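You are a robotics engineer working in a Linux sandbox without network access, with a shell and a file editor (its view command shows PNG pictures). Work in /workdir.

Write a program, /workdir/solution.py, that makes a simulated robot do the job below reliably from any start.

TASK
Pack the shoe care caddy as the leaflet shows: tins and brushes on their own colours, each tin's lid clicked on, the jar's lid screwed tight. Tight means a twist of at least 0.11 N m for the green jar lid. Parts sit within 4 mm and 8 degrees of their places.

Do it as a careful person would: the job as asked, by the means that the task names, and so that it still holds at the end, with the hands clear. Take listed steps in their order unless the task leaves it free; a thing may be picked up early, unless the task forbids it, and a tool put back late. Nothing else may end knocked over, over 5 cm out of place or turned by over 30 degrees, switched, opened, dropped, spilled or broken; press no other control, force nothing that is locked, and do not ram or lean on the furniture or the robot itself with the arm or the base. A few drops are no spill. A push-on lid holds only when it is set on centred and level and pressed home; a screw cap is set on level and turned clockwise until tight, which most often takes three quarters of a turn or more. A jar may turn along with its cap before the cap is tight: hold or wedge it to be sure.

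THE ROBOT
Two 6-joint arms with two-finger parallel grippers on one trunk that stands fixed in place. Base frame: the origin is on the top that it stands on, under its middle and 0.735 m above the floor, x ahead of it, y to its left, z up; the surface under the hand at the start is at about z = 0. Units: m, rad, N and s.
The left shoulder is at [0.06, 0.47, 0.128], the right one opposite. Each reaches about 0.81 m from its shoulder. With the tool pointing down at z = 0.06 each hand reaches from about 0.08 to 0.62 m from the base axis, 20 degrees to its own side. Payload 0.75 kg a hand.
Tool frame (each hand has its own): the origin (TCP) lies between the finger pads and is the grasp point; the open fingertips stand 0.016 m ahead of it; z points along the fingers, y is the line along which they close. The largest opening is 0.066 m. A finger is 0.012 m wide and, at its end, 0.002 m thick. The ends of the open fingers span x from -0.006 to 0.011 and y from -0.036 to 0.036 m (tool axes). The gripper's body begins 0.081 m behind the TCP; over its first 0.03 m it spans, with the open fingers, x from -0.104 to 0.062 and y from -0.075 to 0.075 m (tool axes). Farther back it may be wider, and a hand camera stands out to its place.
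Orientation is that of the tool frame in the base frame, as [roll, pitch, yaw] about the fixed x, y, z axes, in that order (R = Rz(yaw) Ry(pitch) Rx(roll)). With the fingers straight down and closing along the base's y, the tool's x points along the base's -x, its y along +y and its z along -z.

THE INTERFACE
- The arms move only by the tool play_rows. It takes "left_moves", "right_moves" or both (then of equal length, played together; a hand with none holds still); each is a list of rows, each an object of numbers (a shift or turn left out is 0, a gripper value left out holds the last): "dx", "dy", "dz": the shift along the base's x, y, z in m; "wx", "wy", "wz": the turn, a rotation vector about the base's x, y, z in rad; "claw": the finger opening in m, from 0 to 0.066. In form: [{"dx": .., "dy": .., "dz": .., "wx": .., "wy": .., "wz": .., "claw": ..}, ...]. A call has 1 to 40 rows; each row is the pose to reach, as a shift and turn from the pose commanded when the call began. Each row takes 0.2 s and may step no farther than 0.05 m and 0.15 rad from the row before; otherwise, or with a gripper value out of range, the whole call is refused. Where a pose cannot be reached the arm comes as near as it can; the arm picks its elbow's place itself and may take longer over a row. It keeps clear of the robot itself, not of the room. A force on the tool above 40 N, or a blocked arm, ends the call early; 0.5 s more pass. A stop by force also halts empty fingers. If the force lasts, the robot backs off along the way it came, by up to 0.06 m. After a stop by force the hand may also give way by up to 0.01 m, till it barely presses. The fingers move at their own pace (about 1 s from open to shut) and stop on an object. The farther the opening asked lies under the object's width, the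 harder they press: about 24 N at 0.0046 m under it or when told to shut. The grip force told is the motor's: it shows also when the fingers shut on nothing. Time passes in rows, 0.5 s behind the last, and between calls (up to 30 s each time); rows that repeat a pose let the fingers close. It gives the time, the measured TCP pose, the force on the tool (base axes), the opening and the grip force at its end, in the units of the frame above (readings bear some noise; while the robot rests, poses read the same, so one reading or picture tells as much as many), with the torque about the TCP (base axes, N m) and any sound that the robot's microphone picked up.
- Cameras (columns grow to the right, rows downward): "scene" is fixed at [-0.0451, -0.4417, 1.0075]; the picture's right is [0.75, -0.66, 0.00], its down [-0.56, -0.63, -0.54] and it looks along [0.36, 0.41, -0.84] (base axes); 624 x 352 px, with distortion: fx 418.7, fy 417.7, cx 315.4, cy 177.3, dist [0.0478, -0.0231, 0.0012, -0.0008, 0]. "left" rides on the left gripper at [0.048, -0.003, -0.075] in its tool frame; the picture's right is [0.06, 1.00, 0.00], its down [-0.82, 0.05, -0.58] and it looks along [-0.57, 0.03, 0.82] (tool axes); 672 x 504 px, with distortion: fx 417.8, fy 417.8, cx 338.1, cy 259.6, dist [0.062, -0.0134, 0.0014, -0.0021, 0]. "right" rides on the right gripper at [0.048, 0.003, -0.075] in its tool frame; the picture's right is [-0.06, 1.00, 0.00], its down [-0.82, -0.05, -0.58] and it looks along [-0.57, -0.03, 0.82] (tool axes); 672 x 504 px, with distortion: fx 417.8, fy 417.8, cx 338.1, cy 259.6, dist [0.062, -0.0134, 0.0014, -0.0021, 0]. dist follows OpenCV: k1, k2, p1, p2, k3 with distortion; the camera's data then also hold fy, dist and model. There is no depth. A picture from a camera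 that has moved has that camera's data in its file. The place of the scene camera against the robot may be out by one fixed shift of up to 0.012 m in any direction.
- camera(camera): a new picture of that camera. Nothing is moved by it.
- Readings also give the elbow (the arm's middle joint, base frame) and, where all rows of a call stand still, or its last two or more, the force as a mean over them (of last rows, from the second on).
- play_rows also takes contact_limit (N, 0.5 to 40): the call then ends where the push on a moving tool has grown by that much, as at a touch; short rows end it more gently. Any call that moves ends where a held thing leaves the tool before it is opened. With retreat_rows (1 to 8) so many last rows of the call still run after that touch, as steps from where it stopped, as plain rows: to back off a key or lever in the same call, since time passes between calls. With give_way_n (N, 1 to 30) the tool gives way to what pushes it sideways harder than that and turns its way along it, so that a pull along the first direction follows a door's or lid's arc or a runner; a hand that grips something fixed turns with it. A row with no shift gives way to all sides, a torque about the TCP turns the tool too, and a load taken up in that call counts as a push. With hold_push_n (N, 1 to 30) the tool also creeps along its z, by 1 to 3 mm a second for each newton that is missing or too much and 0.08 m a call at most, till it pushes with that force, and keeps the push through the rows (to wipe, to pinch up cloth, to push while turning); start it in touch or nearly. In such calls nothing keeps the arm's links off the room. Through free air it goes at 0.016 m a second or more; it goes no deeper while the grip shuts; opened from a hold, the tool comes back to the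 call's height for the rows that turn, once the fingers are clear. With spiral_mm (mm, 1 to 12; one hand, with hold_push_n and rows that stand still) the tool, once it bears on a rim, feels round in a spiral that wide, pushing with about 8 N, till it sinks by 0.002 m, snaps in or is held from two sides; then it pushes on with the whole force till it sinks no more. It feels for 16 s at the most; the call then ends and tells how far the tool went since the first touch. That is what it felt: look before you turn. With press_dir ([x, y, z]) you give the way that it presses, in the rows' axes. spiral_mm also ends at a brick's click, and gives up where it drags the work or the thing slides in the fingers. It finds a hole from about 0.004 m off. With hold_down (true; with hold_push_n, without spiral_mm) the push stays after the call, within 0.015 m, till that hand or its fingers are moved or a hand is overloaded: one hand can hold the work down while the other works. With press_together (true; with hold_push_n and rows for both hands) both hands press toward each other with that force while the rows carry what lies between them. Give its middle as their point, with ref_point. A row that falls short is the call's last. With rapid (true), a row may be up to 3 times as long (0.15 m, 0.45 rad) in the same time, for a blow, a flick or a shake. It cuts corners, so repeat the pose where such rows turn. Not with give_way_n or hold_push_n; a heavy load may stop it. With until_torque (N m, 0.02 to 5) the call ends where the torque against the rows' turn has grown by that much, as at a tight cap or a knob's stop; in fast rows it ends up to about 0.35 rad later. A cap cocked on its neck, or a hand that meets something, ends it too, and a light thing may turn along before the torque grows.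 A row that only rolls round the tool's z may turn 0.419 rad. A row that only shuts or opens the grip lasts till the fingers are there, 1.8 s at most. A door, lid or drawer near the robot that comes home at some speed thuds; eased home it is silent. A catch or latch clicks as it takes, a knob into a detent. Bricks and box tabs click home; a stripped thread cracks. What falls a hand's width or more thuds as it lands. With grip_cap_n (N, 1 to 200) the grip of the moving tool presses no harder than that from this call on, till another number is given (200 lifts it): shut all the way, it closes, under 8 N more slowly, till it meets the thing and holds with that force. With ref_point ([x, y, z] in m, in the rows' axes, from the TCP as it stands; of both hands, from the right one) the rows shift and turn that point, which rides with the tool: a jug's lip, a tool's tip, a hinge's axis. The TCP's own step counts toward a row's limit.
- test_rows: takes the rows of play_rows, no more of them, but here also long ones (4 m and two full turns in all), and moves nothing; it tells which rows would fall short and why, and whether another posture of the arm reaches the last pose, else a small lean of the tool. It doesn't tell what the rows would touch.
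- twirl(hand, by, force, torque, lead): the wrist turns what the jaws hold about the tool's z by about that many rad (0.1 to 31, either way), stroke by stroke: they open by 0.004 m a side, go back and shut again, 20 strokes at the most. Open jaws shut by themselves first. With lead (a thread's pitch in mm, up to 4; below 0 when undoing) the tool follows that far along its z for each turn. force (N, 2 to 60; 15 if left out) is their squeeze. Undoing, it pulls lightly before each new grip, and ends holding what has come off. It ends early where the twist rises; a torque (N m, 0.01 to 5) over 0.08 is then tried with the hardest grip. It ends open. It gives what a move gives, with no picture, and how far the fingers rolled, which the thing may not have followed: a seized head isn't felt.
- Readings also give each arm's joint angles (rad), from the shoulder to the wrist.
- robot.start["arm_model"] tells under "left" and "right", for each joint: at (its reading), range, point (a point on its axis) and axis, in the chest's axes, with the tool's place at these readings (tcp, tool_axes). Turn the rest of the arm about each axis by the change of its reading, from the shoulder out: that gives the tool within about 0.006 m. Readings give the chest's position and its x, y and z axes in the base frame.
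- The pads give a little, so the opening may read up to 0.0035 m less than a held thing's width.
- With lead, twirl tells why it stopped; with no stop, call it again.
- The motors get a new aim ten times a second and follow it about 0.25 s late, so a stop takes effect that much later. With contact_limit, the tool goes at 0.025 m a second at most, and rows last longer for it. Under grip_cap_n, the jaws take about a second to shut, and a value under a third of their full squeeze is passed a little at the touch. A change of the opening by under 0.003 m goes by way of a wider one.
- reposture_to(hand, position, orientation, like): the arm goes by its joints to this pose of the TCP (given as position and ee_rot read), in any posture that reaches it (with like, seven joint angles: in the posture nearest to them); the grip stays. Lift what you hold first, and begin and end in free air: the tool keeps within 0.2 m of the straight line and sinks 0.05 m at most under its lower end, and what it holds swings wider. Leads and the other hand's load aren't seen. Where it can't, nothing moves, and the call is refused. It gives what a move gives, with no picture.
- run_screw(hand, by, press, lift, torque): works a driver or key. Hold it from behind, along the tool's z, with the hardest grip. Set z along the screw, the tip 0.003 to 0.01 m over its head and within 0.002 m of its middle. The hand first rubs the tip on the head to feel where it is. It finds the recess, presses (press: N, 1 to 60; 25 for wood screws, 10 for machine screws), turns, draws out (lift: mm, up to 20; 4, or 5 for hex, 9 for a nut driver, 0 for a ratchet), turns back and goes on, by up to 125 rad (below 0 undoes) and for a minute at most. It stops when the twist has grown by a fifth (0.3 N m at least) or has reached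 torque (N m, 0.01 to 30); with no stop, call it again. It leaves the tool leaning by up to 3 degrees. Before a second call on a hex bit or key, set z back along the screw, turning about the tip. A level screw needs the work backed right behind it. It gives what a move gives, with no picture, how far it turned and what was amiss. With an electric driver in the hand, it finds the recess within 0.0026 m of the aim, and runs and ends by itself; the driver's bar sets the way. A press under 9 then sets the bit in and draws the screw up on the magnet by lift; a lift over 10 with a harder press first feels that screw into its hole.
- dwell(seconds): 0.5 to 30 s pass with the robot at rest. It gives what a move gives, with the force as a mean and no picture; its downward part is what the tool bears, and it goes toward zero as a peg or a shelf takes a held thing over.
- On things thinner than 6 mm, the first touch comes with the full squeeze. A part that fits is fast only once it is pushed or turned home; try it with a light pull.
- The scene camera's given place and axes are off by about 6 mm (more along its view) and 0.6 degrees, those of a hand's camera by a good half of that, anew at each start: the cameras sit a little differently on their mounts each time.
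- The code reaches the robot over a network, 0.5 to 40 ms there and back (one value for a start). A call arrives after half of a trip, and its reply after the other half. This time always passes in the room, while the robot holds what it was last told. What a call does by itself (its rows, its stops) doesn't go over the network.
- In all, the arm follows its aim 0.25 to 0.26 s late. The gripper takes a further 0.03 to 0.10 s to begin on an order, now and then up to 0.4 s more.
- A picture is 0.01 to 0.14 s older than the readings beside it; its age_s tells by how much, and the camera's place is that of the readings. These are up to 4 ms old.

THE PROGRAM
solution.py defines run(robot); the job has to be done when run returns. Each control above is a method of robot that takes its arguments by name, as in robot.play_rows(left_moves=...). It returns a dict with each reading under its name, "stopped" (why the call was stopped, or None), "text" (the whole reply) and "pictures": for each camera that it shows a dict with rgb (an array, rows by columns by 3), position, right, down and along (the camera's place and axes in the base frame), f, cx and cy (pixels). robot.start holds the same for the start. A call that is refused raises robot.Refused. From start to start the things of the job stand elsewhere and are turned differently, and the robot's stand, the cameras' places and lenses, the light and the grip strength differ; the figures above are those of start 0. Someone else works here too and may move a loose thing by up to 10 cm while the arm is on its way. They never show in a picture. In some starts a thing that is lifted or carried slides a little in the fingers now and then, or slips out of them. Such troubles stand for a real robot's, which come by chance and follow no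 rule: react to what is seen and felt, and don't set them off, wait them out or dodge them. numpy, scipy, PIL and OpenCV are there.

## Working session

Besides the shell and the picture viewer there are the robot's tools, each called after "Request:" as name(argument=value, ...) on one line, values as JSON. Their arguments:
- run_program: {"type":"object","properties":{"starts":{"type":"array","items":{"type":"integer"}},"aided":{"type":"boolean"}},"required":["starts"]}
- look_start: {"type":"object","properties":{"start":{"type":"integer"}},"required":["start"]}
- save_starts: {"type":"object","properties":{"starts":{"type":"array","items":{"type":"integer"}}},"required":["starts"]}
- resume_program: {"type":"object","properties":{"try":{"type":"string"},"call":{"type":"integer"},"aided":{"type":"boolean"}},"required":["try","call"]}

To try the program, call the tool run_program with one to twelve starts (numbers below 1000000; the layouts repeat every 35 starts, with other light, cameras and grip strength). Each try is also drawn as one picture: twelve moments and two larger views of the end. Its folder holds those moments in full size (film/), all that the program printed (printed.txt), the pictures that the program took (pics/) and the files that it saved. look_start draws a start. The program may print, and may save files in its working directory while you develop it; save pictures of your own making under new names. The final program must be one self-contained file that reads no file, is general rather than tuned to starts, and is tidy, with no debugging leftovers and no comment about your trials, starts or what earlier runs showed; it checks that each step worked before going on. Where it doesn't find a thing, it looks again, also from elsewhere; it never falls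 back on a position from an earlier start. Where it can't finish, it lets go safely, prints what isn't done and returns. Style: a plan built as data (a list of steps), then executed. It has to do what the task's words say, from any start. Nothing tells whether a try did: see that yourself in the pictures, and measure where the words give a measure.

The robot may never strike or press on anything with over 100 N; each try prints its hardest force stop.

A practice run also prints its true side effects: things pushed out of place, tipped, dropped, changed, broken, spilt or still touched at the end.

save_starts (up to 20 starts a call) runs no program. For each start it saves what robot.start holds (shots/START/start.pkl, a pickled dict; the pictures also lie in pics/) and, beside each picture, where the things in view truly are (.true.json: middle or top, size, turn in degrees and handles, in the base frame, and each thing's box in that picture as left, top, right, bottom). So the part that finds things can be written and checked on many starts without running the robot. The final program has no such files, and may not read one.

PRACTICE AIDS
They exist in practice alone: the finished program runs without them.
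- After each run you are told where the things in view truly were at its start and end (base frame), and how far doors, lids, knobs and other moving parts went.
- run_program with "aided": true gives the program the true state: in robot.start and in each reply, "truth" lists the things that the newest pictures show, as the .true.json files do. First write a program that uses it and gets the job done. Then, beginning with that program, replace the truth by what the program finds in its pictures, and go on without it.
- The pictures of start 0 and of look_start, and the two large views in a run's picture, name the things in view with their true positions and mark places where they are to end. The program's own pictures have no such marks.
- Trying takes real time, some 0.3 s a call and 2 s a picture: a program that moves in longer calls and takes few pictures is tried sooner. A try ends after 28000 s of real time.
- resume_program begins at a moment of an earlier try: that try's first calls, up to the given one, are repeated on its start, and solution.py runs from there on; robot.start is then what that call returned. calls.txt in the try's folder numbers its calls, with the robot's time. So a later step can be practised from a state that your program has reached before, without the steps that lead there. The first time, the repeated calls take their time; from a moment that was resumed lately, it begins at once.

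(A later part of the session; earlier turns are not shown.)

```bash
cd /workdir && cat src/d_models.py src/e_vision.py
```

```text
# ---------------------------------------------------------------- what stands on the table

MAT_TOP, DECK_TOP, RACK_TOP = 8 * MM, 31 * MM, 54 * MM

MAT = Part('mat', slab(0, 319.3, 879.3, x=9), slab(8, 319.3, 879.3, x=9))
CADDY = Shape(
    MAT, Part('wood', slab(5, 194, 320), slab(31, 194, 320)),
    Part('wood', slab(25, 44, 320, x=75), slab(54, 44, 320, x=75)),
    mark('red', disc(31, 51.5, -59, 115)), mark('blue', disc(31, 51.5, -59, 40)),
    mark('yellow', disc(31, 51.5, -59, -35)), mark('wood', slab(31, 45.6, 45.6, 0, -59, -115)),
    mark('black', slab(31, 36.2, 114.4, 0, 11, 78)), mark('cream', slab(31, 36.2, 114.4, 0, 11, -78)),
    mark('hole', disc(54, 27.4, 75, -126)), mark('hole', slab(54, 21.4, 41.4, 0, 75, -60)),
    mark('hole', slab(54, 7.4, 24.8, 0, 75, 8)), mark('hole', disc(54, 14.2, 75, 70)),
    mark('hole', disc(54, 14.2, 75, 128)), spacing=7 * MM)

TABLE = Shape(Part('table', slab(-30, 802, 1205, x=-9, y=2.5), slab(0, 802, 1205, x=-9, y=2.5)), spacing=0.1)
WALLS = Shape(Part('table', slab(0, 1200, 200, y=705), slab(900, 1200, 200, y=705)),
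              Part('table', slab(0, 200, 1600, x=492), slab(900, 200, 1600, x=492)), spacing=0.2)
LEAFLET = Shape(Part('any', slab(0, 194, 422, x=284), slab(266, 8, 422, x=284)), spacing=0.05)
FOG = Shape(Part('any', slab(-200, 700, 1200, x=40), slab(0, 700, 1200, x=40)), spacing=0.2)
POLE = Shape(Part('any', disc(0, 84), disc(650, 84), disc(650, 84, x=-200)), spacing=0.1)
PEDESTAL = Shape(Part('any', *(slab(z, *sides) for z in (0, 25) for sides in ((204, 90), (90, 204)))),
                 Part('any', disc(0, 150), disc(100, 150)), spacing=0.1)


# ---------------------------------------------------------------- the loose things

PAD = np.array([3.0, 0.0, 10.0]) * MM
LENS = np.array([48.0, 0.0, -75.0]) * MM
ROUND = 24
UPRIGHT, OVERTURNED, ON_SIDE = np.eye(3), about(X, np.pi), about(X, np.pi / 2)
ON_EDGE = about(Y, np.pi / 2)


def foot_in_view(shape, tool):
    """The share of a held thing's lowest edge that the hand camera sees."""
    foot = shape.edges[shape.edges[:, 2] < 1.6 * MM, :3]
    rays = carry(inverse(tool), foot) - LENS
    shown = np.abs(np.arctan2(-rays[:, 0], rays[:, 2]) - 34 * DEG) < 27 * DEG
    return (shown & ~shape.hides(foot, carry(tool, LENS[None])[0])).mean()


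class Kind:
    """A sort of thing: its shape, how many turns about its z leave it the same, how it can lie and be held.

    A pinch is a height on its axis, the axis along which the fingers close, the width there (mm) and a cost.
    """

    def __init__(self, shape, turns, rests, pinches, pad=PAD):
        self.shape, self.turns, self.rests = shape, turns, np.array(rests)
        self.twins = pose(axes=about(Z, np.arange(turns) * 2 * np.pi / turns))
        self.lows = (self.rests[:, None] @ axes_of(self.twins))[:, :, 2].reshape(-1, 3)
        grips = []
        for height, closing, width, cost in pinches:
            for side in (closing, -closing)[:1 + turns % 2]:
                for pitch in np.arange(-90, 91, 15) * DEG:
                    axes = about(side, pitch) @ np.stack([np.cross(side, -Z), side, -Z], 1)
                    tool = pose(height * MM * Z - axes @ pad, axes)
                    hand = hand_balls(width * MM + 2 * MM)
                    if (shape.height(carry(tool, hand[:, :3])) - hand[:, 3]).min() > -0.6 * MM:
                        grips.append((tool, width * MM, cost + (foot_in_view(shape, tool) < 0.1) * (height / 50) ** 2))
        self.grips, self.widths, self.costs = map(np.array, zip(*grips))


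def tin(colour):
    shape = Shape(Part(colour, disc(0, 50), disc(22, 50)), mark(colour + ' wax', disc(22, 46.5)))
    return Kind(shape, ROUND, [UPRIGHT, OVERTURNED, ON_SIDE], [(18.5, Y, 50, 0)])


def tin_lid(colour):
    shape = Shape(Part(colour, disc(0, 53.6), disc(9, 53.6), disc(10, 52)),
                  mark(colour, disc(10, 46.5)), mark(colour, disc(10, 43.5)))
    return Kind(shape, ROUND, [UPRIGHT], [(8.7, Y, 53.6, 0), (10.5, Y, 53.6, 0.6)])


def brush(back, bristles):
    levels = [(18.4, 4), (19.6, 1.2), (22.5, 0.1), (28, 0.1), (31, 0.85), (33.2, 2.9), (34, 5.6)]
    shape = Shape(Part(back, *(slab(z, 120 - 2 * inset, 40 - 2 * inset, 6.6 - inset) for z, inset in levels)),
                  Part(bristles, slab(0, 111, 32.8), slab(19, 111, 32.8)), spacing=4 * MM)
    return Kind(shape, 2, [UPRIGHT, OVERTURNED, ON_SIDE], [(27, Y, 40, 0)])


LABEL = np.array([[22, y, z] for y in (-17, 17) for z in (12.7, 32.7)])
JAR = Kind(Shape(Part('white', *(slab(z, 44 - 2 * inset, 44 - 2 * inset, 4 - inset)
                                 for z, inset in ((0, 3.3), (1, 1), (3.5, 0), (34.5, 0), (36.7, 1), (37.7, 3.2)))),
                 Part('white', disc(30, 34), disc(48.2, 34), disc(49, 32.4)),
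                 *(mark('label', LABEL @ about(Z, k * np.pi / 2).T, about(Z, k * np.pi / 2) @ -X) for k in range(4))),
           4, [UPRIGHT, OVERTURNED, ON_SIDE], [(26, Y, 44, 0)])
JAR_LID = Kind(Shape(Part('green', disc(0, 41), disc(14, 41))), ROUND, [UPRIGHT], [(10, Y, 41, 0)], PAD * Z)
STICK = Kind(Shape(Part('teal', disc(0, 26), disc(51, 26)), Part('white', disc(51, 26), disc(76, 26), disc(78, 22.8))),
             ROUND, [UPRIGHT, ON_SIDE], [(58, Y, 26, 0)])
ERASER = Kind(Shape(Part('grey', *(slab(z, 40 - 2 * inset, 20 - 2 * inset, 2 - inset)
                                   for z, inset in ((0, 1.4), (0.6, 0.4), (2, 0), (56, 0), (57.4, 0.4), (58, 1.4)))),
                    Part('purple', slab(16, 40.4, 20.4, 1.5), slab(52, 40.4, 20.4, 1.5))),
              2, [UPRIGHT, ON_SIDE, ON_EDGE], [(46, Y, 20, 0), (46, X, 40, 0.1)])
DAUBER = Kind(Shape(Part('beech', disc(0, 12), disc(0.6, 13), disc(71, 13)),
                    Part('beech', disc(70.2, 12.7), disc(78, 23), disc(85, 23)),
                    Part('bristle', disc(85, 20.2), disc(102.2, 26), disc(104, 8))),
              ROUND, [UPRIGHT, about(X, 86.4 * DEG)], [(52, Y, 13, 0), (97, Y, 25, 0.1)])
HORN = Kind(shell('orange', 3, [(0, 11.3, 1), (40, 11.6, 1.2), (54.5, 13, 2.2), (72, 16.5, 3.9), (85, 19, 5.5),
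                                (105.4, 19, 5.3), (116.2, 13.8, 2.7), (120, 7, 0.5)]),
            1, [UPRIGHT, about(X, 89 * DEG), about(X, -92 * DEG)], [(95, X, 38, 0), (100, Y, 6, 2)])
BLOCK = Kind(Shape(Part('beech', slab(0, 45, 165), slab(30, 45, 165)), mark('hole', disc(30, 14.3, y=55)),
                   mark('hole', disc(30, 14.3)), mark('hole', slab(30, 7.4, 24.8, y=-55)), spacing=5 * MM),
             1, [UPRIGHT], [(25, X, 45, 0)])


class Thing:
    """A loose thing: where it is, if known, and where it belongs: in a pocket with this rim, or on another thing."""

    def __init__(self, name, kind, place=(0, 0, 0), rim=0, turn=0, lean=0, under=None):
        self.name, self.kind, self.shape, self.lean, self.under = name, kind, kind.shape, lean * DEG, under
        self.place, self.depth = pose(np.array(place) * MM, about(Z, turn * DEG)), (rim - place[2]) * MM
        self.frame, self.last_seen, self.packed, self.fast = None, None, False, False

    @property
    def home(self):
        if self.under is None or not self.under.packed:
            return self.place
        return shifted(self.place, (at(self.under.frame) - at(self.place)).clip(-MM, MM) * [1, 1, 0])

    @property
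    def entry(self):
        """The pose in which it is let go: at home, or leaning away from the rack to leave the hand room."""
        return nudge(self.home, [0, 0, self.shape.high[1] * np.sin(self.lean), 0, -self.lean, 0])

    def lose(self):
        self.frame, self.last_seen, self.packed = None, at(self.frame), False


def parts_list():
    jar = Thing('jar', JAR, (-59, -115, 22), 31)
    things = [Thing('block', BLOCK),
              Thing('first dauber', DAUBER, (75, 128, 22), 54), Thing('second dauber', DAUBER, (75, 70, 22), 54),
              Thing('horn', HORN, (75, 8, 22), 54, 90), Thing('eraser', ERASER, (75, -60, 22), 54, 90),
              Thing('stick', STICK, (75, -126, 22), 54),
              Thing('black brush', brush('black', 'soot'), (11, 78, 22), 31, 90, 8),
              Thing('beige brush', brush('beech', 'tan'), (11, -78, 22), 31, 90, 3),
              jar, Thing('jar lid', JAR_LID, (-59, -115, 64.5), 71, under=jar)]
    for colour, y in (('red', 115), ('blue', 40), ('yellow', -35)):
        things.append(Thing(colour + ' tin', tin(colour), (-59, y, 22), 31))
        things.append(Thing(colour + ' lid', tin_lid(colour), (-59, y, 37.5), 44, under=things[-1]))
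    return things
# ---------------------------------------------------------------- pictures

SWELL = 0.5


def spread(shift, turn):
    """Covariance of a pose that is in doubt by these amounts."""
    return np.diag(np.r_[np.broadcast_to(shift, 3), np.broadcast_to(turn, 3)] ** 2.0)


def picture_pose(picture):
    axes = np.array([picture['right'], picture['down'], picture['along']]).T
    return pose(picture['position'], spin(unspin(axes)))


class View:
    """A picture without lens distortion, the pose of its camera and the pixels that the hand leaves free."""

    def __init__(self, picture, eye):
        self.focus = np.array([picture['f'], picture.get('fy', picture['f'])])
        self.centre = np.array([picture['cx'], picture['cy']])
        self.size = np.array(picture['rgb'].shape[1::-1])
        lens = np.vstack([np.c_[np.diag(self.focus), self.centre], Z])
        maps = cv2.initUndistortRectifyMap(lens, np.array(picture.get('dist', [0] * 5), float), None, lens,
                                           tuple(self.size), cv2.CV_32FC1)
        self.rgb = cv2.remap(picture['rgb'], *maps, cv2.INTER_CUBIC, borderMode=cv2.BORDER_REPLICATE)
        self.free = np.all([(part > 3) & (part < end - 4) for part, end in zip(maps, self.size)], 0)
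        self.eye = eye

    def silhouette(self, points):
        return cv2.convexHull(np.rint(np.clip(self.project(points)[0], -9000, 9000)).astype(np.int32))

    def block(self, bodies):
        """Takes convex bodies, given by their corners, out of the free pixels."""
        mask = np.zeros(self.free.shape, np.uint8)
        for corners in bodies:
            cv2.fillConvexPoly(mask, self.silhouette(corners), 1)
        self.free &= cv2.dilate(mask, np.ones((15, 15), np.uint8)) == 0

    def first_gain(self):
        """The factors that make the lighter pixels look like the table."""
        pixels = self.rgb[self.free][::7].astype(float)
        low, high = np.percentile(pixels.sum(1), [82, 95])
        return 0.96 * np.array(PAINTS['table'][0]) / np.median(pixels[(pixels.sum(1) >= low) & (pixels.sum(1) <= high)], 0)

    def read_colours(self, gain):
        """Sorts the pixels, four at a time, by colour; until told better, bare table is expected everywhere."""
        self.colours = cv2.resize(self.rgb, None, fx=0.5, fy=0.5, interpolation=cv2.INTER_AREA)
        self.cells, self.usable = colour_cells(self.colours * np.float32(gain)), self.free[::2, ::2]
        self.ground = LOG_GROUNDS[0][self.cells]
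        self.depth = np.full(self.cells.shape, np.inf, np.float32)

    def layer(self, shape, frame):
        """The paint and the depth that a shape would show in each colour cell."""
        paints, depths = np.zeros(self.cells.shape, int), np.full(self.cells.shape, np.inf, np.float32)
        for part in shape.parts:
            pixels, depth = self.project(carry(frame, part.corners))
            low, high = (pixels.min(0), pixels.max(0) + 2) if depth.min() > 5 * MM else (0 * self.size, self.size)
            (left, top), (right, bottom) = (np.clip([low, high], 0, self.size) / 2).astype(int)
            if depth.max() < 0.02 or left == right or top == bottom:
                continue
            box, normals = np.s_[top:bottom, left:right], part.planes[:, :3] @ axes_of(frame).T
            heights = part.planes[:, 3] + normals @ (at(self.eye) - at(frame))
            rays = self.rays(2 * np.mgrid[left:right, top:bottom].T + 0.5).reshape(-1, 3)
            rates = np.float32(normals / -heights[:, None]) @ np.float32(rays.T)
            enter, leave = rates[heights > 0].min(0, initial=1e3), rates[heights < 0].max(0, initial=1e-3)
            hits = np.where(enter > leave, 1 / np.maximum(enter, 1e-3), np.inf).reshape(bottom - top, -1)
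            paints[box][hits < depths[box]] = part.paint
            depths[box] = np.minimum(depths[box], hits)
        return paints, depths

    def expect(self, shape, frame):
        """Enters a shape into what the picture is expected to show."""
        paints, depths = self.layer(shape, frame)
        front = depths < self.depth
        self.depth[front], self.ground[front] = depths[front], LOG_GROUNDS[paints[front], self.cells[front]]
        return paints, front

    def project(self, points):
        local = (points - at(self.eye)) @ axes_of(self.eye)
        return local[..., :2] / np.maximum(local[..., 2:], 5 * MM) * self.focus + self.centre, local[..., 2]

    def rays(self, pixels):
        flat = (pixels - self.centre) / self.focus
        return np.concatenate([flat, np.ones_like(flat[..., :1])], -1) @ axes_of(self.eye).T

    def shows(self, points):
        pixels, depth = self.project(points)
        cells = np.clip(np.rint(pixels), 0, self.size - 1).astype(int)
        inside = ((pixels > 3) & (pixels < self.size - 4)).all(-1) & (depth > 0.02)
        return inside & self.free[cells[..., 1], cells[..., 0]]

    def contour(self, shape, frame, others=()):
        """Visible edge points of a shape: places, pixels, normals in the picture, pixel lengths, signs of outward."""
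        rows = shape.outline(carry(inverse(frame), at(self.eye)[None])[0])
        points = carry(frame, rows[:, :3])
        keep = self.shows(points)
        for other, place in others:
            back = inverse(place)
            keep[keep] = ~other.hides(carry(back, points[keep]), carry(back, at(self.eye)[None])[0], 0.3 * MM)
        points, rows = points[keep], rows[keep]
        pixels = self.project(points)[0]
        step, out = (self.project(points + way @ axes_of(frame).T * 1e-4)[0] - pixels
                     for way in (rows[:, 3:6], rows[:, 6:9] + rows[:, 9:12]))
        normals = unit(step[:, ::-1] * [1, -1])
        return points, pixels, normals, size(step) * rows[:, 12] / 1e-4, rows[:, 13] * np.sign((normals * out).sum(1))

    def nearest_edges(self, pixels, normals, reach):
        """How far along its normal each pixel finds an edge; nan where there is none."""
        steps = np.arange(-reach - 1.5, reach + 1.6, 0.5)
        spots = (pixels[:, None] + normals[:, None] * steps[:, None]).astype(np.float32)
        profile = sum(cv2.remap(self.rgb, spots + side * np.float32(normals[:, None, ::-1] * [1, -1]), None,
                                cv2.INTER_LINEAR).astype(np.float32) for side in (-1, 0, 1)) / 3
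        profile = cv2.GaussianBlur(profile, (7, 1), 1.2)
        slope, steps = size(profile[:, 4:] - profile[:, :-4]) / 2, steps[3:-3]
        before, here, after = slope[:, :-2], slope[:, 1:-1], slope[:, 2:]
        peaks = (here > before) & (here >= after) & (here > 3)
        merit = peaks * np.minimum(here, 14) * np.exp(-1.6 * (steps / reach) ** 2)
        pick = np.arange(len(pixels)), merit.argmax(1)
        fine = 0.25 * (before - after)[pick] / np.minimum((before - 2 * here + after)[pick], -1e-6)
        return np.where(merit[pick] > 0, steps[pick[1]] + fine, np.nan)

    def slopes(self, points, normals, pivot):
        """How many pixels edge points move along their normals under a twist about the pivot."""
        local = (points - at(self.eye)) @ axes_of(self.eye)
        flat = normals * self.focus / local[:, 2:]
        push = np.c_[flat, -(flat * local[:, :2]).sum(1) / local[:, 2]] @ axes_of(self.eye).T
        return np.c_[push, np.cross(points - pivot, push)]


def turned(frame, twist, pivot):
    return shifted(pose(axes=spin(twist[..., 3:])) @ shifted(frame, -pivot), pivot + twist[..., :3])


def fit_edges(views, shape, frame, doubt, others=(), pivot=None, reaches=(5, 3, 2, 2)):
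    """Moves a shape until its edges lie on those of the pictures, as far as doubt allows.

    Light on its rims may make a thing look a little fatter or slimmer; that is fitted as a seventh unknown.
    Returns the pose, what the pictures alone know of it (an information matrix) and the share of edges found.
    """
    pivot = carry(frame, shape.middle[None])[0] if pivot is None else pivot
    prior, total, known, share = block_diag(np.linalg.inv(doubt), SWELL ** -2), np.zeros(7), np.zeros((7, 7)), 0.0
    for reach in reaches:
        rows = []
        for view in views:
            points, pixels, normals, lengths, outward = view.contour(shape, turned(frame, total[:6], pivot), others)
            if len(points) > 7:
                rows.append(np.c_[view.nearest_edges(pixels, normals, reach) - total[6] * outward, lengths,
                                  view.slopes(points, normals, pivot + total[:3]), outward])
        if not rows:
            break
        rows, step = np.vstack(rows), np.zeros(7)
        found, gaps, lengths, slopes = np.isfinite(rows[:, 0]), np.nan_to_num(rows[:, 0]), rows[:, 1], rows[:, 2:]
        for scale in reach * np.array([0.6, 0.3, 0.2]):
            weights = found * np.minimum(lengths / 8, 1) / (scale ** 2 + (gaps - slopes @ step) ** 2)
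            known = slopes.T @ (slopes * weights[:, None]) / 3
            step = np.linalg.solve(known + prior, slopes.T @ (weights * gaps) / 3 - prior @ total)
        total = total + step
        share = lengths @ (found & (np.abs(gaps - slopes @ step) < 1)) / lengths.sum()
    return turned(frame, total[:6], pivot), known[:6, :6], share


# ---------------------------------------------------------------- colours

CELLS = (14, 32, 32)


def colour_cells(rgb):
    """Index of each colour in a table over lightness and two hues."""
    logs = np.log(np.minimum(rgb, 260) + np.float32(12))
    hues = np.arcsinh((logs[..., ::2] - logs[..., 1:2]) / 0.15) * 5.5 + 16
    light = np.clip((logs.mean(-1) - 2.9) * 5, 0, 13).astype(np.int32)
    hues = np.clip(hues, 0, 31).astype(np.int32)
    return (light * 32 + hues[..., 0]) * 32 + hues[..., 1]


def colour_chances(cells):
    counts = np.bincount(cells.ravel(), minlength=np.prod(CELLS)).reshape(CELLS)
    return gaussian_filter(counts / cells.size, 0.6, mode='nearest').ravel().astype(np.float32)


def paint_chances(colour, light, shade, gloss, tint, count=40000):
    """How a paint may look, in light and shadow and with white glints on it."""
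    dice = np.random.default_rng(0)
    dim = dice.normal(0, light, (count, 1)) - shade * dice.exponential(1, (count, 1)) ** 1.5
    lit = (colour * np.exp(dim + dice.normal(0, tint, (count, 3)))) ** 2.2
    glint = gloss * dice.exponential(1, (count, 1)) ** 3 * np.array(GLINT) ** 2.2
    return colour_chances(colour_cells(np.abs((lit + glint) ** (1 / 2.2) + dice.normal(0, 1.5, (count, 3)))))


CHANCES = np.array([paint_chances(*paint) for paint in PAINTS.values()])
LOG_CHANCES = np.log(CHANCES + 0.03 * CHANCES[0] + 1e-5)
TELLING = np.array([0.2 if name in ('white', 'grey') else 1.0 for name in PAINTS])
LOG_GROUNDS = np.log(CHANCES + 0.05 * CHANCES[0] + 0.3 * CHANCES[3:].mean(0) + 1e-5)
LOG_GROUNDS[0] = LOG_GROUNDS[[list(PAINTS).index(name) for name in ('any', 'table', 'white', 'black', 'soot')]].max(0)


def colour_match(view, shape, frames, count=160):
    """For each pose: by how much the cells it covers favour the shape over what else is expected, and their number."""
    pick = slice(0, None, len(shape.skin) // count + 1)
    local = (inverse(view.eye) @ frames).astype(np.float32)
    x, y, z = np.tensordot(local[:, :3], np.float32(np.c_[shape.skin[pick], np.ones(len(shape.skin))[pick]].T), 1) \
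        .swapaxes(0, 1)
    depth = np.maximum(z, 0.01)
    facing = at(inverse(local)) @ shape.normals[pick].T - (shape.skin * shape.normals)[pick].sum(1)
    column, row = ((side / depth * np.float32(view.focus[i] / 2) + np.float32(view.centre[i] / 2 + 0.25))
                   .clip(0, view.size[i] // 2 - 1).astype(np.int32) for i, side in enumerate((x, y)))
    index = row * view.cells.shape[1] + column
    odds = np.clip(LOG_CHANCES[shape.paints[pick], view.cells.take(index)] - view.ground.take(index), -2, 3)
    shown = view.usable.take(index) & (depth < view.depth.take(index) + 6 * MM) & (facing > 0)
    areas = shown * facing / depth ** 3 * (TELLING[shape.paints[pick]] * pick.step
                                           * (0.75 * shape.spacing * view.focus[0]) ** 2)
    return np.array([(odds * areas).sum(1), areas.sum(1)])


def colour_odds(view, shape, frame):
    """Like colour_match for one pose, but exact."""
    paints, depths = view.layer(shape, frame)
    front = (depths < view.depth) & view.usable
    odds, weights = LOG_CHANCES[paints[front], view.cells[front]] - view.ground[front], TELLING[paints[front]]
    return np.array([np.clip(odds, -2, 3) @ weights, weights.sum()])


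def climb(merit, frame, doubt, pivot, rounds=8, count=300):
    """The pose of most merit within the doubt: draws poses, and narrows down on the best ones."""
    dice, mean, cloud = np.random.default_rng(0), np.zeros(6), doubt
    prior, best = np.linalg.inv(doubt), (-np.inf, frame)
    for _ in range(rounds):
        twists = np.vstack([mean, mean + dice.normal(size=(count, 6)) @ np.linalg.cholesky(cloud).T])
        frames = turned(frame, twists, pivot)
        merits = np.where(((twists @ prior) * twists).sum(1) < 30, merit(frames), -np.inf)
        order = np.argsort(-merits)[:count // 10]
        best = max(best, (merits[order[0]], frames[order[0]]), key=lambda entry: entry[0])
        steps = twists[order] - mean
        mean, cloud = mean + steps.mean(0), 0.8 * steps.T @ steps / len(steps) + 0.15 * cloud
    return best
```

```bash
cd /workdir && cat src/c1_room.py src/c0_shapes.py; cat nt.sh ed.py rt.py
```

```text
# ---------------------------------------------------------------- keeping clear

def finger_section(back):
    """Corners of a finger's cross-section, so many mm back from its tip; y counts from the jaw's face."""
    return np.array([[x, y, 16.7 - back] for x in (-2.3 - 0.35 * back, 7.9 + 0.2 * back)
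                     for y in (0.5 + 0.1 * back, 2.2 + 0.45 * back)])


def finger_balls(back):
    low, high = finger_section(back)[[0, 3]]
    radius = 0.57 * (high - low)[1]
    return [[x, (low + high)[1] / 2, low[2], radius] for x in np.linspace(low[0] + radius / 2, high[0] - radius / 2, 3)]


FINGER = [np.vstack([finger_section(0), finger_section(52)]) * MM,
          np.vstack([finger_section(50)] + [slab(z, 56, 25, x=1.5, y=17.5) for z in (-46, -56)]) * MM]
FINGER_BALLS = np.vstack([finger_balls(back) for back in (0.5, 4, 8, 13, 20, 29, 40, 52)]
                         + [[[-13, 19, -50, 16], [16, 19, -50, 16], [-6, 19, -68, 16], [8, 19, -68, 16]]]) * MM
PALM_BALLS = np.array([[x, y, -90, 23] for x in (-12, 10) for y in range(-63, 64, 21)]
                      + [[48, 0, -85, 23], [-13, 0, -115, 38], [-62, 0, -124, 28], [-92, 0, -114, 36],
                         [0, 0, -155, 40], [0, 0, -200, 44]]) * MM
ARM_RADII = np.r_[[0.056] * 4, [0.045] * 5]
ROOMY = 0.03
GUARD = [(0.113, -0.065), (0.084, -0.01)]
LEVERS = np.array([0.5, 0.5, 0.4, 0.22, 0.22, 0.12])


def hand_balls(opening):
    finger = FINGER_BALLS + [0, opening / 2, 0, 0]
    return np.vstack([finger, finger * [1, -1, 1, 1], PALM_BALLS])


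def body_balls(arm, q, hand):
    """Centres (pose, ball, xyz) and radii of the balls that wrap an arm and the given ones at its tool."""
    q = np.atleast_2d(q) + arm.model.offsets
    tool, elbow, wrist = chain(q)
    corner = about(Z, q[:, 0]) @ about(Y, q[:, 1]) @ Z * UPPER_ARM[2]
    links = [0.6 * corner, 0.8 * corner, corner, elbow] + list(np.linspace(elbow, wrist, 7)[1:-1])
    centres = np.concatenate([carry(tool, hand[:, :3]), np.stack(links, 1)], 1) + arm.model.base
    return centres.astype(np.float32), np.r_[hand[:, 3], ARM_RADII].astype(np.float32)


def gaps_to(bodies, centres, radii):
    """For each pose and each body (a shape and its pose): the room left to the balls, up to ROOMY."""
    gaps = np.full((len(centres), len(bodies)), ROOMY)
    low, high = (np.moveaxis(centres + side * (radii[:, None] + ROOMY), -1, 0).copy() for side in (-1, 1))
    least, most = low.min((1, 2)), high.max((1, 2))
    for index, (shape, frame) in enumerate(bodies):
        back = inverse(frame)
        for part in shape.solids:
            corners = carry(frame, part.corners)
            start, end = corners.min(0), corners.max(0)
            if (start > most).any() or (end < least).any():
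                continue
            near = low[2] < end[2]
            for axis in (0, 1):
                near &= (low[axis] < end[axis]) & (high[axis] > start[axis])
            poses, which = np.nonzero(near)
            np.minimum.at(gaps[:, index], poses, part.height(carry(back, centres[poses, which])) - radii[which])
    return gaps


def gap_between(centres, radii, other_centres, other_radii):
    """For each pose: the room left to one set of balls that stands still."""
    gaps = np.full(len(centres), ROOMY)
    middle = other_centres.mean(0)
    reach = (size(other_centres - middle) + other_radii).max() + ROOMY
    poses, which = np.nonzero(size(centres - middle) - radii < reach)
    if len(poses):
        apart = (cdist(centres[poses, which], other_centres) - other_radii).min(1) - radii[which]
        np.minimum.at(gaps, poses, apart)
    return gaps


def guard_gap(q, hand):
    """For each pose: the room left before the robot bars the hand from its pedestal, which it does by its readings."""
    centres = carry(chain(np.atleast_2d(q))[0], hand[:, :3])
    gaps = [np.maximum(size(centres[..., :2]) - radius, centres[..., 2] - top) for radius, top in GUARD]
    return (np.min(gaps, 0) - hand[:, 3]).min(1).clip(None, ROOMY)


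def strain(arm, q):
    """How ill a posture suits fine work: near a joint's end, a straight elbow or a straight wrist; inf if barred."""
    room = np.minimum(q - arm.limits[:, 0], arm.limits[:, 1] - q).min(-1)
    true = q + arm.model.offsets
    margins = np.stack([room - 0.03, true[..., 2] - 0.4, true[..., 4] - 0.2], -1)
    cost = (np.maximum(1 - margins / [0.15, 0.45, 0.5], 0) ** 2).sum(-1) + 0.25 * true[..., 3] ** 2
    return np.where((margins > 0).all(-1), cost, np.inf)


def stride(first, second):
    """Roughly how far the hand or any corner of it travels between two postures."""
    return size((second - first) * LEVERS)


def through(stops, step):
    """Joint angles along straight runs between stops, without the first."""
    return np.vstack([np.linspace(start, end, int(stride(start, end) / step) + 2)[1:]
                      for start, end in zip(stops, stops[1:])])
# ---------------------------------------------------------------- shapes

def slab(z, length, width, corner=0.0, x=0.0, y=0.0):
    """Corners of a level rectangle, rounded by corner. All sizes of shapes are given in mm."""
    steps = int(min(10, np.ceil(2.5 * np.sqrt(corner))))
    angles = (np.arange(4)[:, None] + np.linspace(0, 1, steps + 1)) * np.pi / 2
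    hubs = np.array([[1, 1], [-1, 1], [-1, -1], [1, -1]]) * (np.array([length, width]) / 2 - corner)
    rim = (hubs[:, None] + corner * np.stack([np.cos(angles), np.sin(angles)], -1)).reshape(-1, 2)
    return np.c_[rim + [x, y], np.full(len(rim), z)]


def disc(z, diameter, x=0.0, y=0.0):
    return slab(z, diameter, diameter, diameter / 2, x, y)


def edge_rows(start, end, normals, spacing):
    """Rows of: a point on an edge, its direction, the normals of its two faces, its share of the length."""
    count = int(size(end - start) / spacing) + 1
    rest = np.r_[unit(end - start), np.ravel(normals), size(end - start) / count]
    return [np.r_[start + (end - start) * (i + 0.5) / count, rest] for i in range(count)]


class Part:
    """A convex body of one paint. A mark is paint only: it neither hides nor blocks."""

    def __init__(self, paint, *corners, mark=False):
        self.paint, self.mark = list(PAINTS).index(paint), mark
        self.hull = ConvexHull(np.unique(np.vstack(corners).round(4), axis=0) * MM)
        self.corners = self.hull.points[self.hull.vertices]
        self.planes = np.unique(self.hull.equations.round(6), axis=0)

    def height(self, points):
        """How far points lie outside."""
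        return (points @ self.planes[:, :3].T + self.planes[:, 3]).max(-1)

    def hides(self, points, eye, margin):
        near = points @ self.planes[:, :3].T + self.planes[:, 3] - margin
        far = self.planes[:, :3] @ eye + self.planes[:, 3] - margin
        cross = near / np.where(np.abs(near - far) < 1e-12, 1e-12, near - far)
        enter, leave = np.where(near > 0, cross, 0).max(1), np.where(far > 0, cross, 1).min(1)
        return (enter < leave) & ~((near > 0) & (far > 0)).any(1)

    def edges(self, spacing):
        rows, hull = [], self.hull
        for face, (ends, others) in enumerate(zip(hull.simplices, hull.neighbors)):
            for skip, other in enumerate(others):
                normals = hull.equations[[face, other], :3]
                if other > face and normals[0] @ normals[1] < 0.9999:
                    rows += edge_rows(*hull.points[np.delete(ends, skip)], normals, spacing)
        return np.array(rows)

    def skin(self, spacing):
        """Points spread evenly over the faces, and their normals."""
        corners = self.hull.points[self.hull.simplices]
        areas = np.cumsum(size(np.cross(corners[:, 1] - corners[:, 0], corners[:, 2] - corners[:, 0]))) / 2
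        order = np.arange(int(areas[-1] / spacing ** 2) + 1) + 0.5
        faces = np.searchsorted(areas, order / len(order) * areas[-1])
        out, across = np.sqrt(order * 0.7549 % 1), order * 0.5698 % 1
        shares = np.stack([1 - out, out * across, out * (1 - across)], 1)
        return np.einsum('nk,nkd->nd', shares, corners[faces]), self.hull.equations[faces, :3]


def mark(paint, outline, inward=-Z):
    """A patch of paint with this outline, on a face that has the body on its inward side."""
    return Part(paint, outline - 0.05 * inward, outline + 0.5 * inward, mark=True)


class Shape:
    """A union of parts, with the edges and the skin by which pictures are matched."""

    def __init__(self, *parts, spacing=3 * MM):
        self.parts, self.spacing = parts, spacing
        self.solids = [part for part in parts if not part.mark]
        self.corners = np.vstack([part.corners for part in self.solids])
        self.low, self.high = self.corners.min(0), self.corners.max(0)
        self.middle, self.reach = (self.low + self.high) / 2, size(self.high - self.low) / 2
        edges, skin = [], []
        for part in parts:
            rows, (points, normals) = part.edges(spacing), part.skin(1.5 * spacing)
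            edges.append(rows[self.height(rows[:, :3]) > -0.1 * MM])
            bare = np.min([other.height(points + 0.02 * MM * normals) for other in parts], 0) > 0
            skin.append(np.c_[points, normals, np.full(len(points), part.paint)][bare])
        self.edges, skin = np.vstack(edges), np.vstack(skin)
        self.skin, self.normals, self.paints = skin[:, :3], skin[:, 3:6], skin[:, 6].astype(int)

    def height(self, points):
        return np.min([part.height(points) for part in self.solids], 0)

    def hides(self, points, eye, margin=-0.15 * MM):
        """Which points this shape hides from the eye; all are given in its own frame."""
        rays, hidden = unit(points - eye), np.zeros(len(points), bool)
        close = size(np.cross(rays, self.middle - eye)) < self.reach + margin
        for part in self.solids if close.any() else ():
            hidden[close] |= part.hides(points[close], eye, margin)
        return hidden

    def outline(self, eye):
        """The contours and creases that the eye sees, as edge rows that end with 1 for a contour."""
        rows = self.edges
        first, second = (((eye - rows[:, :3]) * rows[:, i:i + 3]).sum(1) > 0 for i in (6, 9))
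        sharp = (rows[:, 6:9] * rows[:, 9:12]).sum(1) < 0.5
        rows = np.c_[rows, first != second][(first != second) | (first & sharp)]
        return rows[~self.hides(rows[:, :3], eye)]


def shell(paint, thickness, rings):
    """A thin body whose edges curl toward y. Each ring gives its height, its half width and its curl."""
    angles = np.radians([0, 25, 48, 70, 90, 110, 132, 155, 180, 205, 228, 250, 270, 290, 312, 335])
    grid = np.array([np.c_[half * np.cos(angles), thickness / 2 * (np.sin(angles) - 1) + curl * np.cos(angles) ** 2,
                           np.full(16, z)] for z, half, curl in rings])
    shape = Shape(*(Part(paint, *grid[ring:ring + 2, np.r_[side:side + 3, -side - 2:1 - side]])
                    for ring in range(len(rings) - 1) for side in (0, 2, 4, 6)))
    grid, after = grid * MM, np.roll(grid, -1, 1) * MM
    faces = np.vstack([[[-Z] * 16], unit(np.cross(after[1:] - grid[:-1], grid[1:] - after[:-1])), [[Z] * 16]])
    rows = []
    for ring, side in np.ndindex(grid.shape[:2]):
        rows += edge_rows(grid[ring, side], after[ring, side], faces[ring:ring + 2, side], shape.spacing)
        if ring:
            rows += edge_rows(*grid[ring - 1:ring + 1, side], faces[ring, [side - 1, side]], shape.spacing)
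    shape.edges = np.array(rows)
    return shape
#!/bin/bash
# nt.sh run:start 'from regex' nlines
d=runs/${1%%:*}_start${1##*:}/notes.txt
grep -m1 -A${3:-20} -- "$2" $d | cut -c1-${4:-170} | sed 's/  */ /g'
def sub(p,a,b,n=1):
    p='/workdir/src/'+p if '/' not in p else p
    s=open(p).read(); assert s.count(a)>=1,(p,a); assert n!=1 or s.count(a)==1,('many',p,a); open(p,'w').write(s.replace(a,b))
def between(p,a,b,new):
    p='/workdir/src/'+p if '/' not in p else p
    s=open(p).read(); i=s.index(a); j=s.index(b,i+1) if b else len(s); open(p,'w').write(s[:i]+new+s[j:])
from vw import *
import data,lib,time
lib.note=lambda *a:None
def state(key,n,side):
    C=data.load(0,Packer); d=views(key)[n]; by={t.name:t for t in C.things}
    for nm,F in d['others']+[(d['name'],d['frame'])]: by[nm].frame=F
    for A in C.arms:
        A.model.errors=np.zeros(15); A.model.first_base=A.shoulder-d['off']
        data.setq(A,A.solve(d['tool']) if A.side==side else A.rest)
    A=C.arms[side=='right']; A.reply[side+'_opening']=d['opening']; return C,A
if __name__=='__main__':
  for key,n,side in (('019:37',max(n for n,d in views('019:37').items() if 'dauber' in d['name']),'left'),('019:42',86,'right')):
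    C,A=state(key,n,side); h=C.hand(A); print(key,n,A.q*100,at(A.tool())*1e3,A.tool()[:3,2]*100,strain(A,A.q)); print(C.gaps(A,A.q,h)*1e3,'\n',C.gaps(A,A.rest,h)*1e3)
    t=time.time(); r=C.route(A,A.rest,h); print(None if r is None else len(r),time.time()-t)
```

View /workdir/start0/pics/000_scene.png

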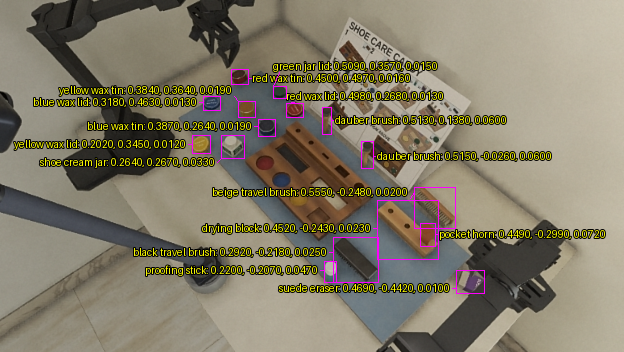

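```bash
cd /workdir && ls runs | tail -30; ls runs/019_start36 | head -20; grep -E "STEP|TROUBLE|RECOVER|STOPPED|END" runs/019_start36/notes.txt | cut -c1-120 | head -80
```

```text
011_start27
011_start29
011_start3
011_start5
011_start6
011_start8
011_start9
012_start3
012_start8
013_start31
013_start8
014_start8
015_start8
016_start0
016_start2
016_start5
016_start8
017_start2
018_start2
019_start36
019_start37
019_start40
019_start42
019_start46
019_start47
019_start51
019_start54
019_start59
019_start62
020_start26
calls.txt
film
film.png
log.pkl
notes.txt
p001.jpg
p002.jpg
p003.jpg
p004.jpg
p005.jpg
p006.jpg
p007.jpg
p008.jpg
p009.jpg
p010.jpg
p011.jpg
p012.jpg
p013.jpg
p014.jpg
p015.jpg
  52   140 STEP place first dauber
  90   262 STEP place second dauber
 125   356 STEP place horn
 156   436 TROUBLE out of reach
 158   439 RECOVER FAILED the grip does not suit the place
 158   439 RECOVER FAILED out of reach
 158   439 RECOVER FAILED out of reach
 158   439 RECOVER FAILED out of reach
 160   447 END cpu 31.66
```

```bash
cd /workdir && for s in 37 40 42 46 47 51 54 59 62; do echo "== $s"; grep -E "STEP|TROUBLE|RECOVER|STOPPED|END" runs/019_start$s/notes.txt | grep -v "torque grew" | cut -c1-90 | sed 's/  */ /g' | awk '{printf "%s; ", $0} END {print ""}' | cut -c1-1500; done
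```

```text
== 37
 52 140 STEP place first dauber;  70 205 STEP place second dauber;  70 205 TROUBLE no clear way;  70 205 STEP place second dauber;  70 205 TROUBLE no clear way;  70 205 STEP place second dauber;  70 205 TROUBLE no clear way;  70 205 STEP place second dauber;  70 205 TROUBLE no clear way;  70 205 STEP place second dauber;  70 205 TROUBLE no clear way;  70 205 STEP place horn;  70 205 TROUBLE no clear way;  70 205 STEP place horn;  70 205 TROUBLE no clear way;  70 205 STEP place horn;  70 205 TROUBLE no clear way;  70 205 STEP place horn;  70 205 TROUBLE no clear way;  70 205 STEP place horn;  70 205 TROUBLE no clear way;  70 205 STEP place eraser;  70 205 TROUBLE no clear way;  70 205 STEP place eraser;  70 205 TROUBLE no clear way;  70 205 STEP place eraser;  70 205 TROUBLE no clear way;  70 205 STEP place eraser;  70 205 TROUBLE no clear way;  70 205 STEP place eraser;  70 205 TROUBLE no clear way;  70 205 STEP place stick;  70 205 TROUBLE no clear way;  70 205 STEP place stick;  70 205 TROUBLE no clear way;  70 205 STEP place stick;  70 205 TROUBLE no clear way;  70 205 STEP place stick;  70 205 TROUBLE no clear way;  70 205 STEP place stick;  70 205 TROUBLE no clear way;  70 205 STEP place black brush;  70 205 TROUBLE no clear way;  70 205 STEP place black brush;  70 205 TROUBLE no clear way;  70 205 STEP place black brush;  70 205 TROUBLE no clear way;  70 205 STEP place black brush;  70 205 TROUBLE no clear way;  70 205 STEP place black brush;  70 205 TROUBLE no clear wa
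== 40
 52 143 STEP place first dauber;  90 261 STEP place second dauber;  114 324 STEP place horn;  123 355 TROUBLE the grip does not suit the place;  125 358 RECOVER FAILED the grip does not suit the place;  127 361 RECOVER FAILED the grip does not suit the place;  129 365 RECOVER FAILED the grip does not suit the place;  131 368 RECOVER FAILED the grip does not suit the place;  132 374 END cpu 32.46; 
== 42
 150 413 STEP place first dauber;  189 529 STEP place second dauber;  224 627 STEP place horn;  262 717 TROUBLE horn is not where it was;  262 717 STEP place horn;  268 734 TROUBLE horn is out of reach;  268 734 STEP place horn;  268 734 TROUBLE horn is out of reach;  268 734 STEP place horn;  268 734 TROUBLE horn is out of reach;  268 734 STEP place horn;  268 734 TROUBLE horn is out of reach;  268 734 STEP place eraser;  309 842 STEP place stick;  327 886 STEP place black brush;  400 1036 TROUBLE black brush does not go in;  412 1067 STEP place black brush;  412 1067 TROUBLE no clear way;  412 1067 STEP place black brush;  412 1067 TROUBLE no clear way;  412 1067 STEP place black brush;  412 1067 TROUBLE no clear way;  412 1067 STEP place black brush;  412 1067 TROUBLE no clear way;  412 1067 STEP place beige brush;  412 1067 TROUBLE no clear way;  412 1067 STEP place beige brush;  412 1067 TROUBLE no clear way;  412 1067 STEP place beige brush;  412 1067 TROUBLE no clear way;  412 1067 STEP place beige brush;  412 1067 TROUBLE no clear way;  412 1067 STEP place beige brush;  412 1067 TROUBLE no clear way;  412 1067 STEP place red tin;  412 1067 TROUBLE no clear way;  412 1067 STEP place red tin;  412 1067 TROUBLE no clear way;  412 1067 STEP place red tin;  412 1067 TROUBLE no clear way;  412 1067 STEP place red tin;  412 1067 TROUBLE no clear way;  412 1067 STEP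 place red tin;  412 1067 TROUBLE no clear way;  412 1067 STEP place blue tin;  412 1067 TROUBLE no clear way;  
== 46
 52 143 STEP place first dauber;  85 247 STEP place second dauber;  120 334 STEP place horn;  160 424 TROUBLE horn is not where it was;  160 424 STEP place horn;  166 440 TROUBLE horn is out of reach;  166 440 STEP place horn;  166 440 TROUBLE horn is out of reach;  166 440 STEP place horn;  166 440 TROUBLE horn is out of reach;  166 440 STEP place horn;  166 440 TROUBLE horn is out of reach;  166 440 STEP place eraser;  186 495 STEP place stick;  210 555 STEP place black brush;  210 555 TROUBLE black brush is out of reach;  210 555 STEP place black brush;  210 555 TROUBLE black brush is out of reach;  210 555 STEP place black brush;  210 555 TROUBLE black brush is out of reach;  210 555 STEP place black brush;  210 555 TROUBLE black brush is out of reach;  210 555 STEP place black brush;  210 555 TROUBLE black brush is out of reach;  210 555 STEP place beige brush;  227 600 STEP place red tin;  255 660 STEP place blue tin;  288 731 STEP place yellow tin;  307 777 STEP place red lid;  324 818 STEP click red lid;  335 851 TROUBLE red lid has not clicked on;  335 851 STEP click red lid;  344 874 TROUBLE red lid has not clicked on;  344 874 STEP click red lid;  354 904 TROUBLE red lid has not clicked on;  354 904 STEP click red lid;  363 927 TROUBLE red lid has not clicked on;  363 927 STEP click red lid;  373 955 TROUBLE red lid has not clicked on;  373 955 STEP place blue lid;  387 993 STEP click blue lid;  394 1011 STEP place yellow lid;  410 1051 STEP place jar;  435 1107 ST
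== 47
 57 167 STEP place first dauber;  90 257 STEP place second dauber;  128 355 STEP place horn;  138 387 TROUBLE out of reach;  140 390 RECOVER FAILED the grip does not suit the place;  142 393 RECOVER FAILED the grip does not suit the place;  142 393 RECOVER FAILED out of reach;  142 393 RECOVER FAILED out of reach;  143 399 END cpu 33.51; 
== 51
 52 138 STEP place first dauber;  87 245 STEP place second dauber;  126 352 STEP place horn;  137 388 TROUBLE out of reach;  139 391 RECOVER FAILED the grip does not suit the place;  141 395 RECOVER FAILED the grip does not suit the place;  141 395 RECOVER FAILED out of reach;  141 395 RECOVER FAILED out of reach;  143 402 END cpu 31.34; 
== 54
 52 140 STEP place first dauber;  94 266 STEP place second dauber;  134 376 STEP place horn;  146 411 TROUBLE out of reach;  146 411 RECOVER FAILED out of reach;  146 411 RECOVER FAILED out of reach;  146 411 RECOVER FAILED out of reach;  146 411 RECOVER FAILED out of reach;  147 418 END cpu 29.01; 
== 59
 52 141 STEP place first dauber;  90 266 STEP place second dauber;  136 378 STEP place horn;  139 389 TROUBLE horn has shifted;  139 389 STEP place horn;  162 440 TROUBLE horn is not where it was;  162 440 STEP place horn;  201 527 STEP place eraser;  223 587 STEP place stick;  240 633 STEP place black brush;  324 838 STOPPED stopped in row 11 (left hand): the held thing left the tool; the comm;  324 838 TROUBLE stopped in row 11 (left hand): the held thing left the tool; the comman;  325 840 STEP place second dauber;  343 883 STEP place black brush;  448 1153 TROUBLE black brush is not to be found;  448 1153 STEP place black brush;  554 1433 TROUBLE black brush is not to be found;  554 1433 STEP place black brush;  660 1712 TROUBLE black brush is not to be found;  660 1712 STEP place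 black brush;  766 1992 TROUBLE black brush is not to be found;  766 1992 STEP place beige brush;  790 2041 STEP place red tin;  808 2086 STEP place blue tin;  826 2131 STEP place yellow tin;  834 2149 TROUBLE yellow tin is not in the fingers;  835 2150 STEP place yellow tin;  861 2219 STEP place red lid;  875 2255 STEP click red lid;  883 2276 STEP place blue lid;  900 2322 STEP click blue lid;  907 2339 STEP place yellow lid;  922 2379 STEP click yellow lid;  931 2406 STEP place jar;  956 2471 STEP place jar lid;  975 2524 STEP screw jar lid; 1024 2676 TROUBLE jar lid is not tight; 1024 2676 STEP screw jar lid; 1060 2736 TROUBLE jar lid is not tight; 1060 2736 STEP screw jar lid; 1096 2796 TROU
== 62
 52 140 STEP place first dauber;  72 213 STEP place second dauber;  132 366 STEP place horn;  142 399 TROUBLE out of reach;  144 402 RECOVER FAILED the grip does not suit the place;  146 406 RECOVER FAILED the grip does not suit the place;  146 406 RECOVER FAILED out of reach;  146 406 RECOVER FAILED out of reach;  148 413 END cpu 38.45; 
```

```bash
cd /workdir && for s in 46 59; do echo "== $s"; grep -A60 -m1 "STEP screw" runs/019_start$s/notes.txt | grep -v "at grip" | cut -c1-150 | sed 's/  */ /g' | head -24; done; ls runs/019_start59 | grep -v "^p[0-9]"; tail -c 1500 runs/019_start59/printed.txt
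```

```text
== 46
 453 1150 STEP screw jar lid
 457 1166 refit p123 jar lid cad 0.93 sh 0.68 od 2.43 move [ 0. 0.5 0.4 54.7 -31.4 -15.5] err [-0.1 0. -0.4] tilt 4/0
 462 1188 twisted None 2.83 0.002 39.80 [ -60.4 -116.1 80.6]
 465 1192 refit p124 jar lid cad 0.97 sh 0.82 od 2.58 move [ 0.5 -0.8 -0.4 -26.5 10.9 -6.1] err [0.5 0.4 0.2] tilt 2/0
 468 1204 refit p125 jar lid cad 0.98 sh 0.68 od 2.51 move [ -0.1 0. -0.5 54.1 -42.8 -15.5] err [ 0.2 0.3 -0.4] tilt 4/0
 474 1228 STOPPED stopped in row 11 (right hand): the torque grew by the amount asked; the commanded pose is now the measured on
 474 1228 twisted stopped in row 11 (right hand): the torque grew by the amount asked; the commanded pose is now the measured one 1.11 -0.021 40.30 [
 477 1232 refit p126 jar lid cad 0.90 sh 0.82 od 2.66 move [ 0.8 -0.6 -0. -39.2 -23.8 -11.5] err [-0.2 -0.1 -0. ] tilt 4/0
 480 1242 refit p127 jar lid cad 0.97 sh 0.75 od 2.49 move [ -0.9 -0.7 -1.9 19.6 -20.5 0.3] err [-0.8 -0.8 -2. ] tilt 2/0
 484 1251 STOPPED stopped in row 3 (right hand): the torque grew by the amount asked; the commanded pose is now the measured one
 484 1251 twisted stopped in row 3 (right hand): the torque grew by the amount asked; the commanded pose is now the measured one -2.69 -0.122 40.00 [
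 487 1255 refit p128 jar lid cad 0.94 sh 0.73 od 2.48 move [ 0.6 1.2 -0. 36.5 -9.4 -2.6] err [-0.2 0.1 -0. ] tilt 4/0
 489 1257 refit p129 jar lid cad 0.91 sh 0.78 od 2.31 move [-0. -0.2 0.1 16.6 0.9 -9.4] err [-0. 0.2 0.1] tilt 1/0
 494 1269 STOPPED stopped in row 3 (right hand): the torque grew by the amount asked; the commanded pose is now the measured one
 494 1269 twisted stopped in row 3 (right hand): the torque grew by the amount asked; the commanded pose is now the measured one -2.67 -0.037 40.00 [
 497 1273 refit p130 jar lid cad 0.95 sh 0.72 od 2.42 move [ -0.3 0. -0.3 31.9 -23.5 -3.9] err [-0.5 -0. -0.3] tilt 3/0
 497 1273 TROUBLE jar lid is not tight
 497 1273 STEP screw jar lid
 499 1275 refit p131 jar lid cad 0.93 sh 0.80 od 2.40 move [ -0. -0.1 -0.3 57. -28. -1. ] err [-0.5 -0.2 -0.5] tilt 4/0
 503 1283 STOPPED stopped in row 3 (right hand): the torque grew by the amount asked; the commanded pose is now the measured one
 503 1283 twisted stopped in row 3 (right hand): the torque grew by the amount asked; the commanded pose is now the measured one -2.67 -0.013 40.30 [
 506 1288 refit p132 jar lid cad 0.97 sh 0.73 od 2.44 move [ 0.4 0.4 0.2 14.8 -1.3 -11.1] err [-0.2 0.1 0.2] tilt 4/0
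 508 1291 refit p133 jar lid cad 0.98 sh 0.78 od 2.30 move [ 0.3 -0.6 0. -28.6 40. -5.6] err [0.6 0.2 0.2] tilt 3/0
 513 1303 STOPPED stopped in row 3 (right hand): the torque grew by the amount asked; the commanded pose is now the measured one
== 59
 975 2524 STEP screw jar lid
 980 2545 refit p146 jar lid cad 0.97 sh 0.69 od 2.52 move [ -0.1 -0.3 -0.5 30.4 -20.9 -14.6] err [-0.8 -0.8 -2.3] tilt 2/0
 986 2571 twisted None 2.83 0.082 39.10 [ -58.9 -115.5 75.6]
 989 2575 refit p147 jar lid cad 0.94 sh 0.75 od 2.57 move [ -0.2 -0.5 0.8 -20.4 23.6 3. ] err [ 0.2 -0.2 -0.5] tilt 1/0
 993 2588 refit p148 jar lid cad 0.95 sh 0.64 od 2.56 move [ -0.1 -0.3 -0.6 28. -38.3 19.5] err [-0.3 -0.6 -1.1] tilt 3/0
1001 2626 twisted None 2.85 0.045 0.00 [ -57.1 -111.7 89.4]
1004 2630 refit p149 jar lid cad 0.99 sh 0.79 od 2.64 move [ 1.2 1.1 -0.2 28.3 -20.2 7.2] err [-0.2 -0.8 -0.2] tilt 5/0
1007 2641 refit p150 jar lid cad 0.89 sh 0.84 od 2.43 move [ -0. 0. 0.1 11.7 -13.7 -1.6] err [ 0.1 -0.4 -0.1] tilt 1/0
1012 2656 STOPPED stopped in row 8 (right hand): the torque grew by the amount asked; the commanded pose is now the measured one
1012 2656 twisted stopped in row 8 (right hand): the torque grew by the amount asked; the commanded pose is now the measured one -2.14 -0.022 39.50 [
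1015 2660 refit p151 jar lid cad 0.99 sh 0.80 od 2.47 move [-0.6 -0.8 0.7 -1.3 53.7 11.3] err [ 0.9 -0.2 0.7] tilt 2/0
1017 2663 refit p152 jar lid cad 0.94 sh 0.79 od 2.26 move [-0.2 0.4 -0.3 -1.6 45.2 5.5] err [0.7 0.2 0.4] tilt 3/0
1021 2672 STOPPED stopped in row 4 (right hand): the torque grew by the amount asked; the commanded pose is now the measured one
1021 2672 twisted stopped in row 4 (right hand): the torque grew by the amount asked; the commanded pose is now the measured one -2.54 -0.086 40.30 [
1024 2676 refit p153 jar lid cad 0.96 sh 0.80 od 2.33 move [ 0.1 0. 0.5 10.6 11.4 -17.4] err [0.9 0.2 0.5] tilt 3/0
1024 2676 TROUBLE jar lid is not tight
1024 2676 STEP screw jar lid
1026 2678 refit p154 jar lid cad 1.00 sh 0.69 od 2.26 move [ 0.3 -0.2 -0.1 -13.6 18.4 7.3] err [0.9 0.2 0.4] tilt 1/0
1030 2688 STOPPED stopped in row 3 (right hand): the torque grew by the amount asked; the commanded pose is now the measured one
1030 2688 twisted stopped in row 3 (right hand): the torque grew by the amount asked; the commanded pose is now the measured one -2.58 -0.033 39.90 [
1033 2692 refit p155 jar lid cad 0.98 sh 0.74 od 2.36 move [-0.6 -0.5 0.1 0.4 36.8 -4.3] err [ 0.5 -0.3 0.1] tilt 3/0
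1035 2694 refit p156 jar lid cad 1.00 sh 0.79 od 2.41 move [ 0.1 0.3 -0.1 26. -14.5 -16.8] err [ 0.1 -0.3 0. ] tilt 2/0
1039 2702 STOPPED stopped in row 3 (right hand): the torque grew by the amount asked; the commanded pose is now the measured one
1039 2702 twisted stopped in row 3 (right hand): the torque grew by the amount asked; the commanded pose is now the measured one -2.66 -0.046 39.50 [
calls.txt
film
film.png
log.pkl
notes.txt
pics
printed.txt
solution.py
views.pkl
Not done: place black brush
Not done: screw jar lid
```

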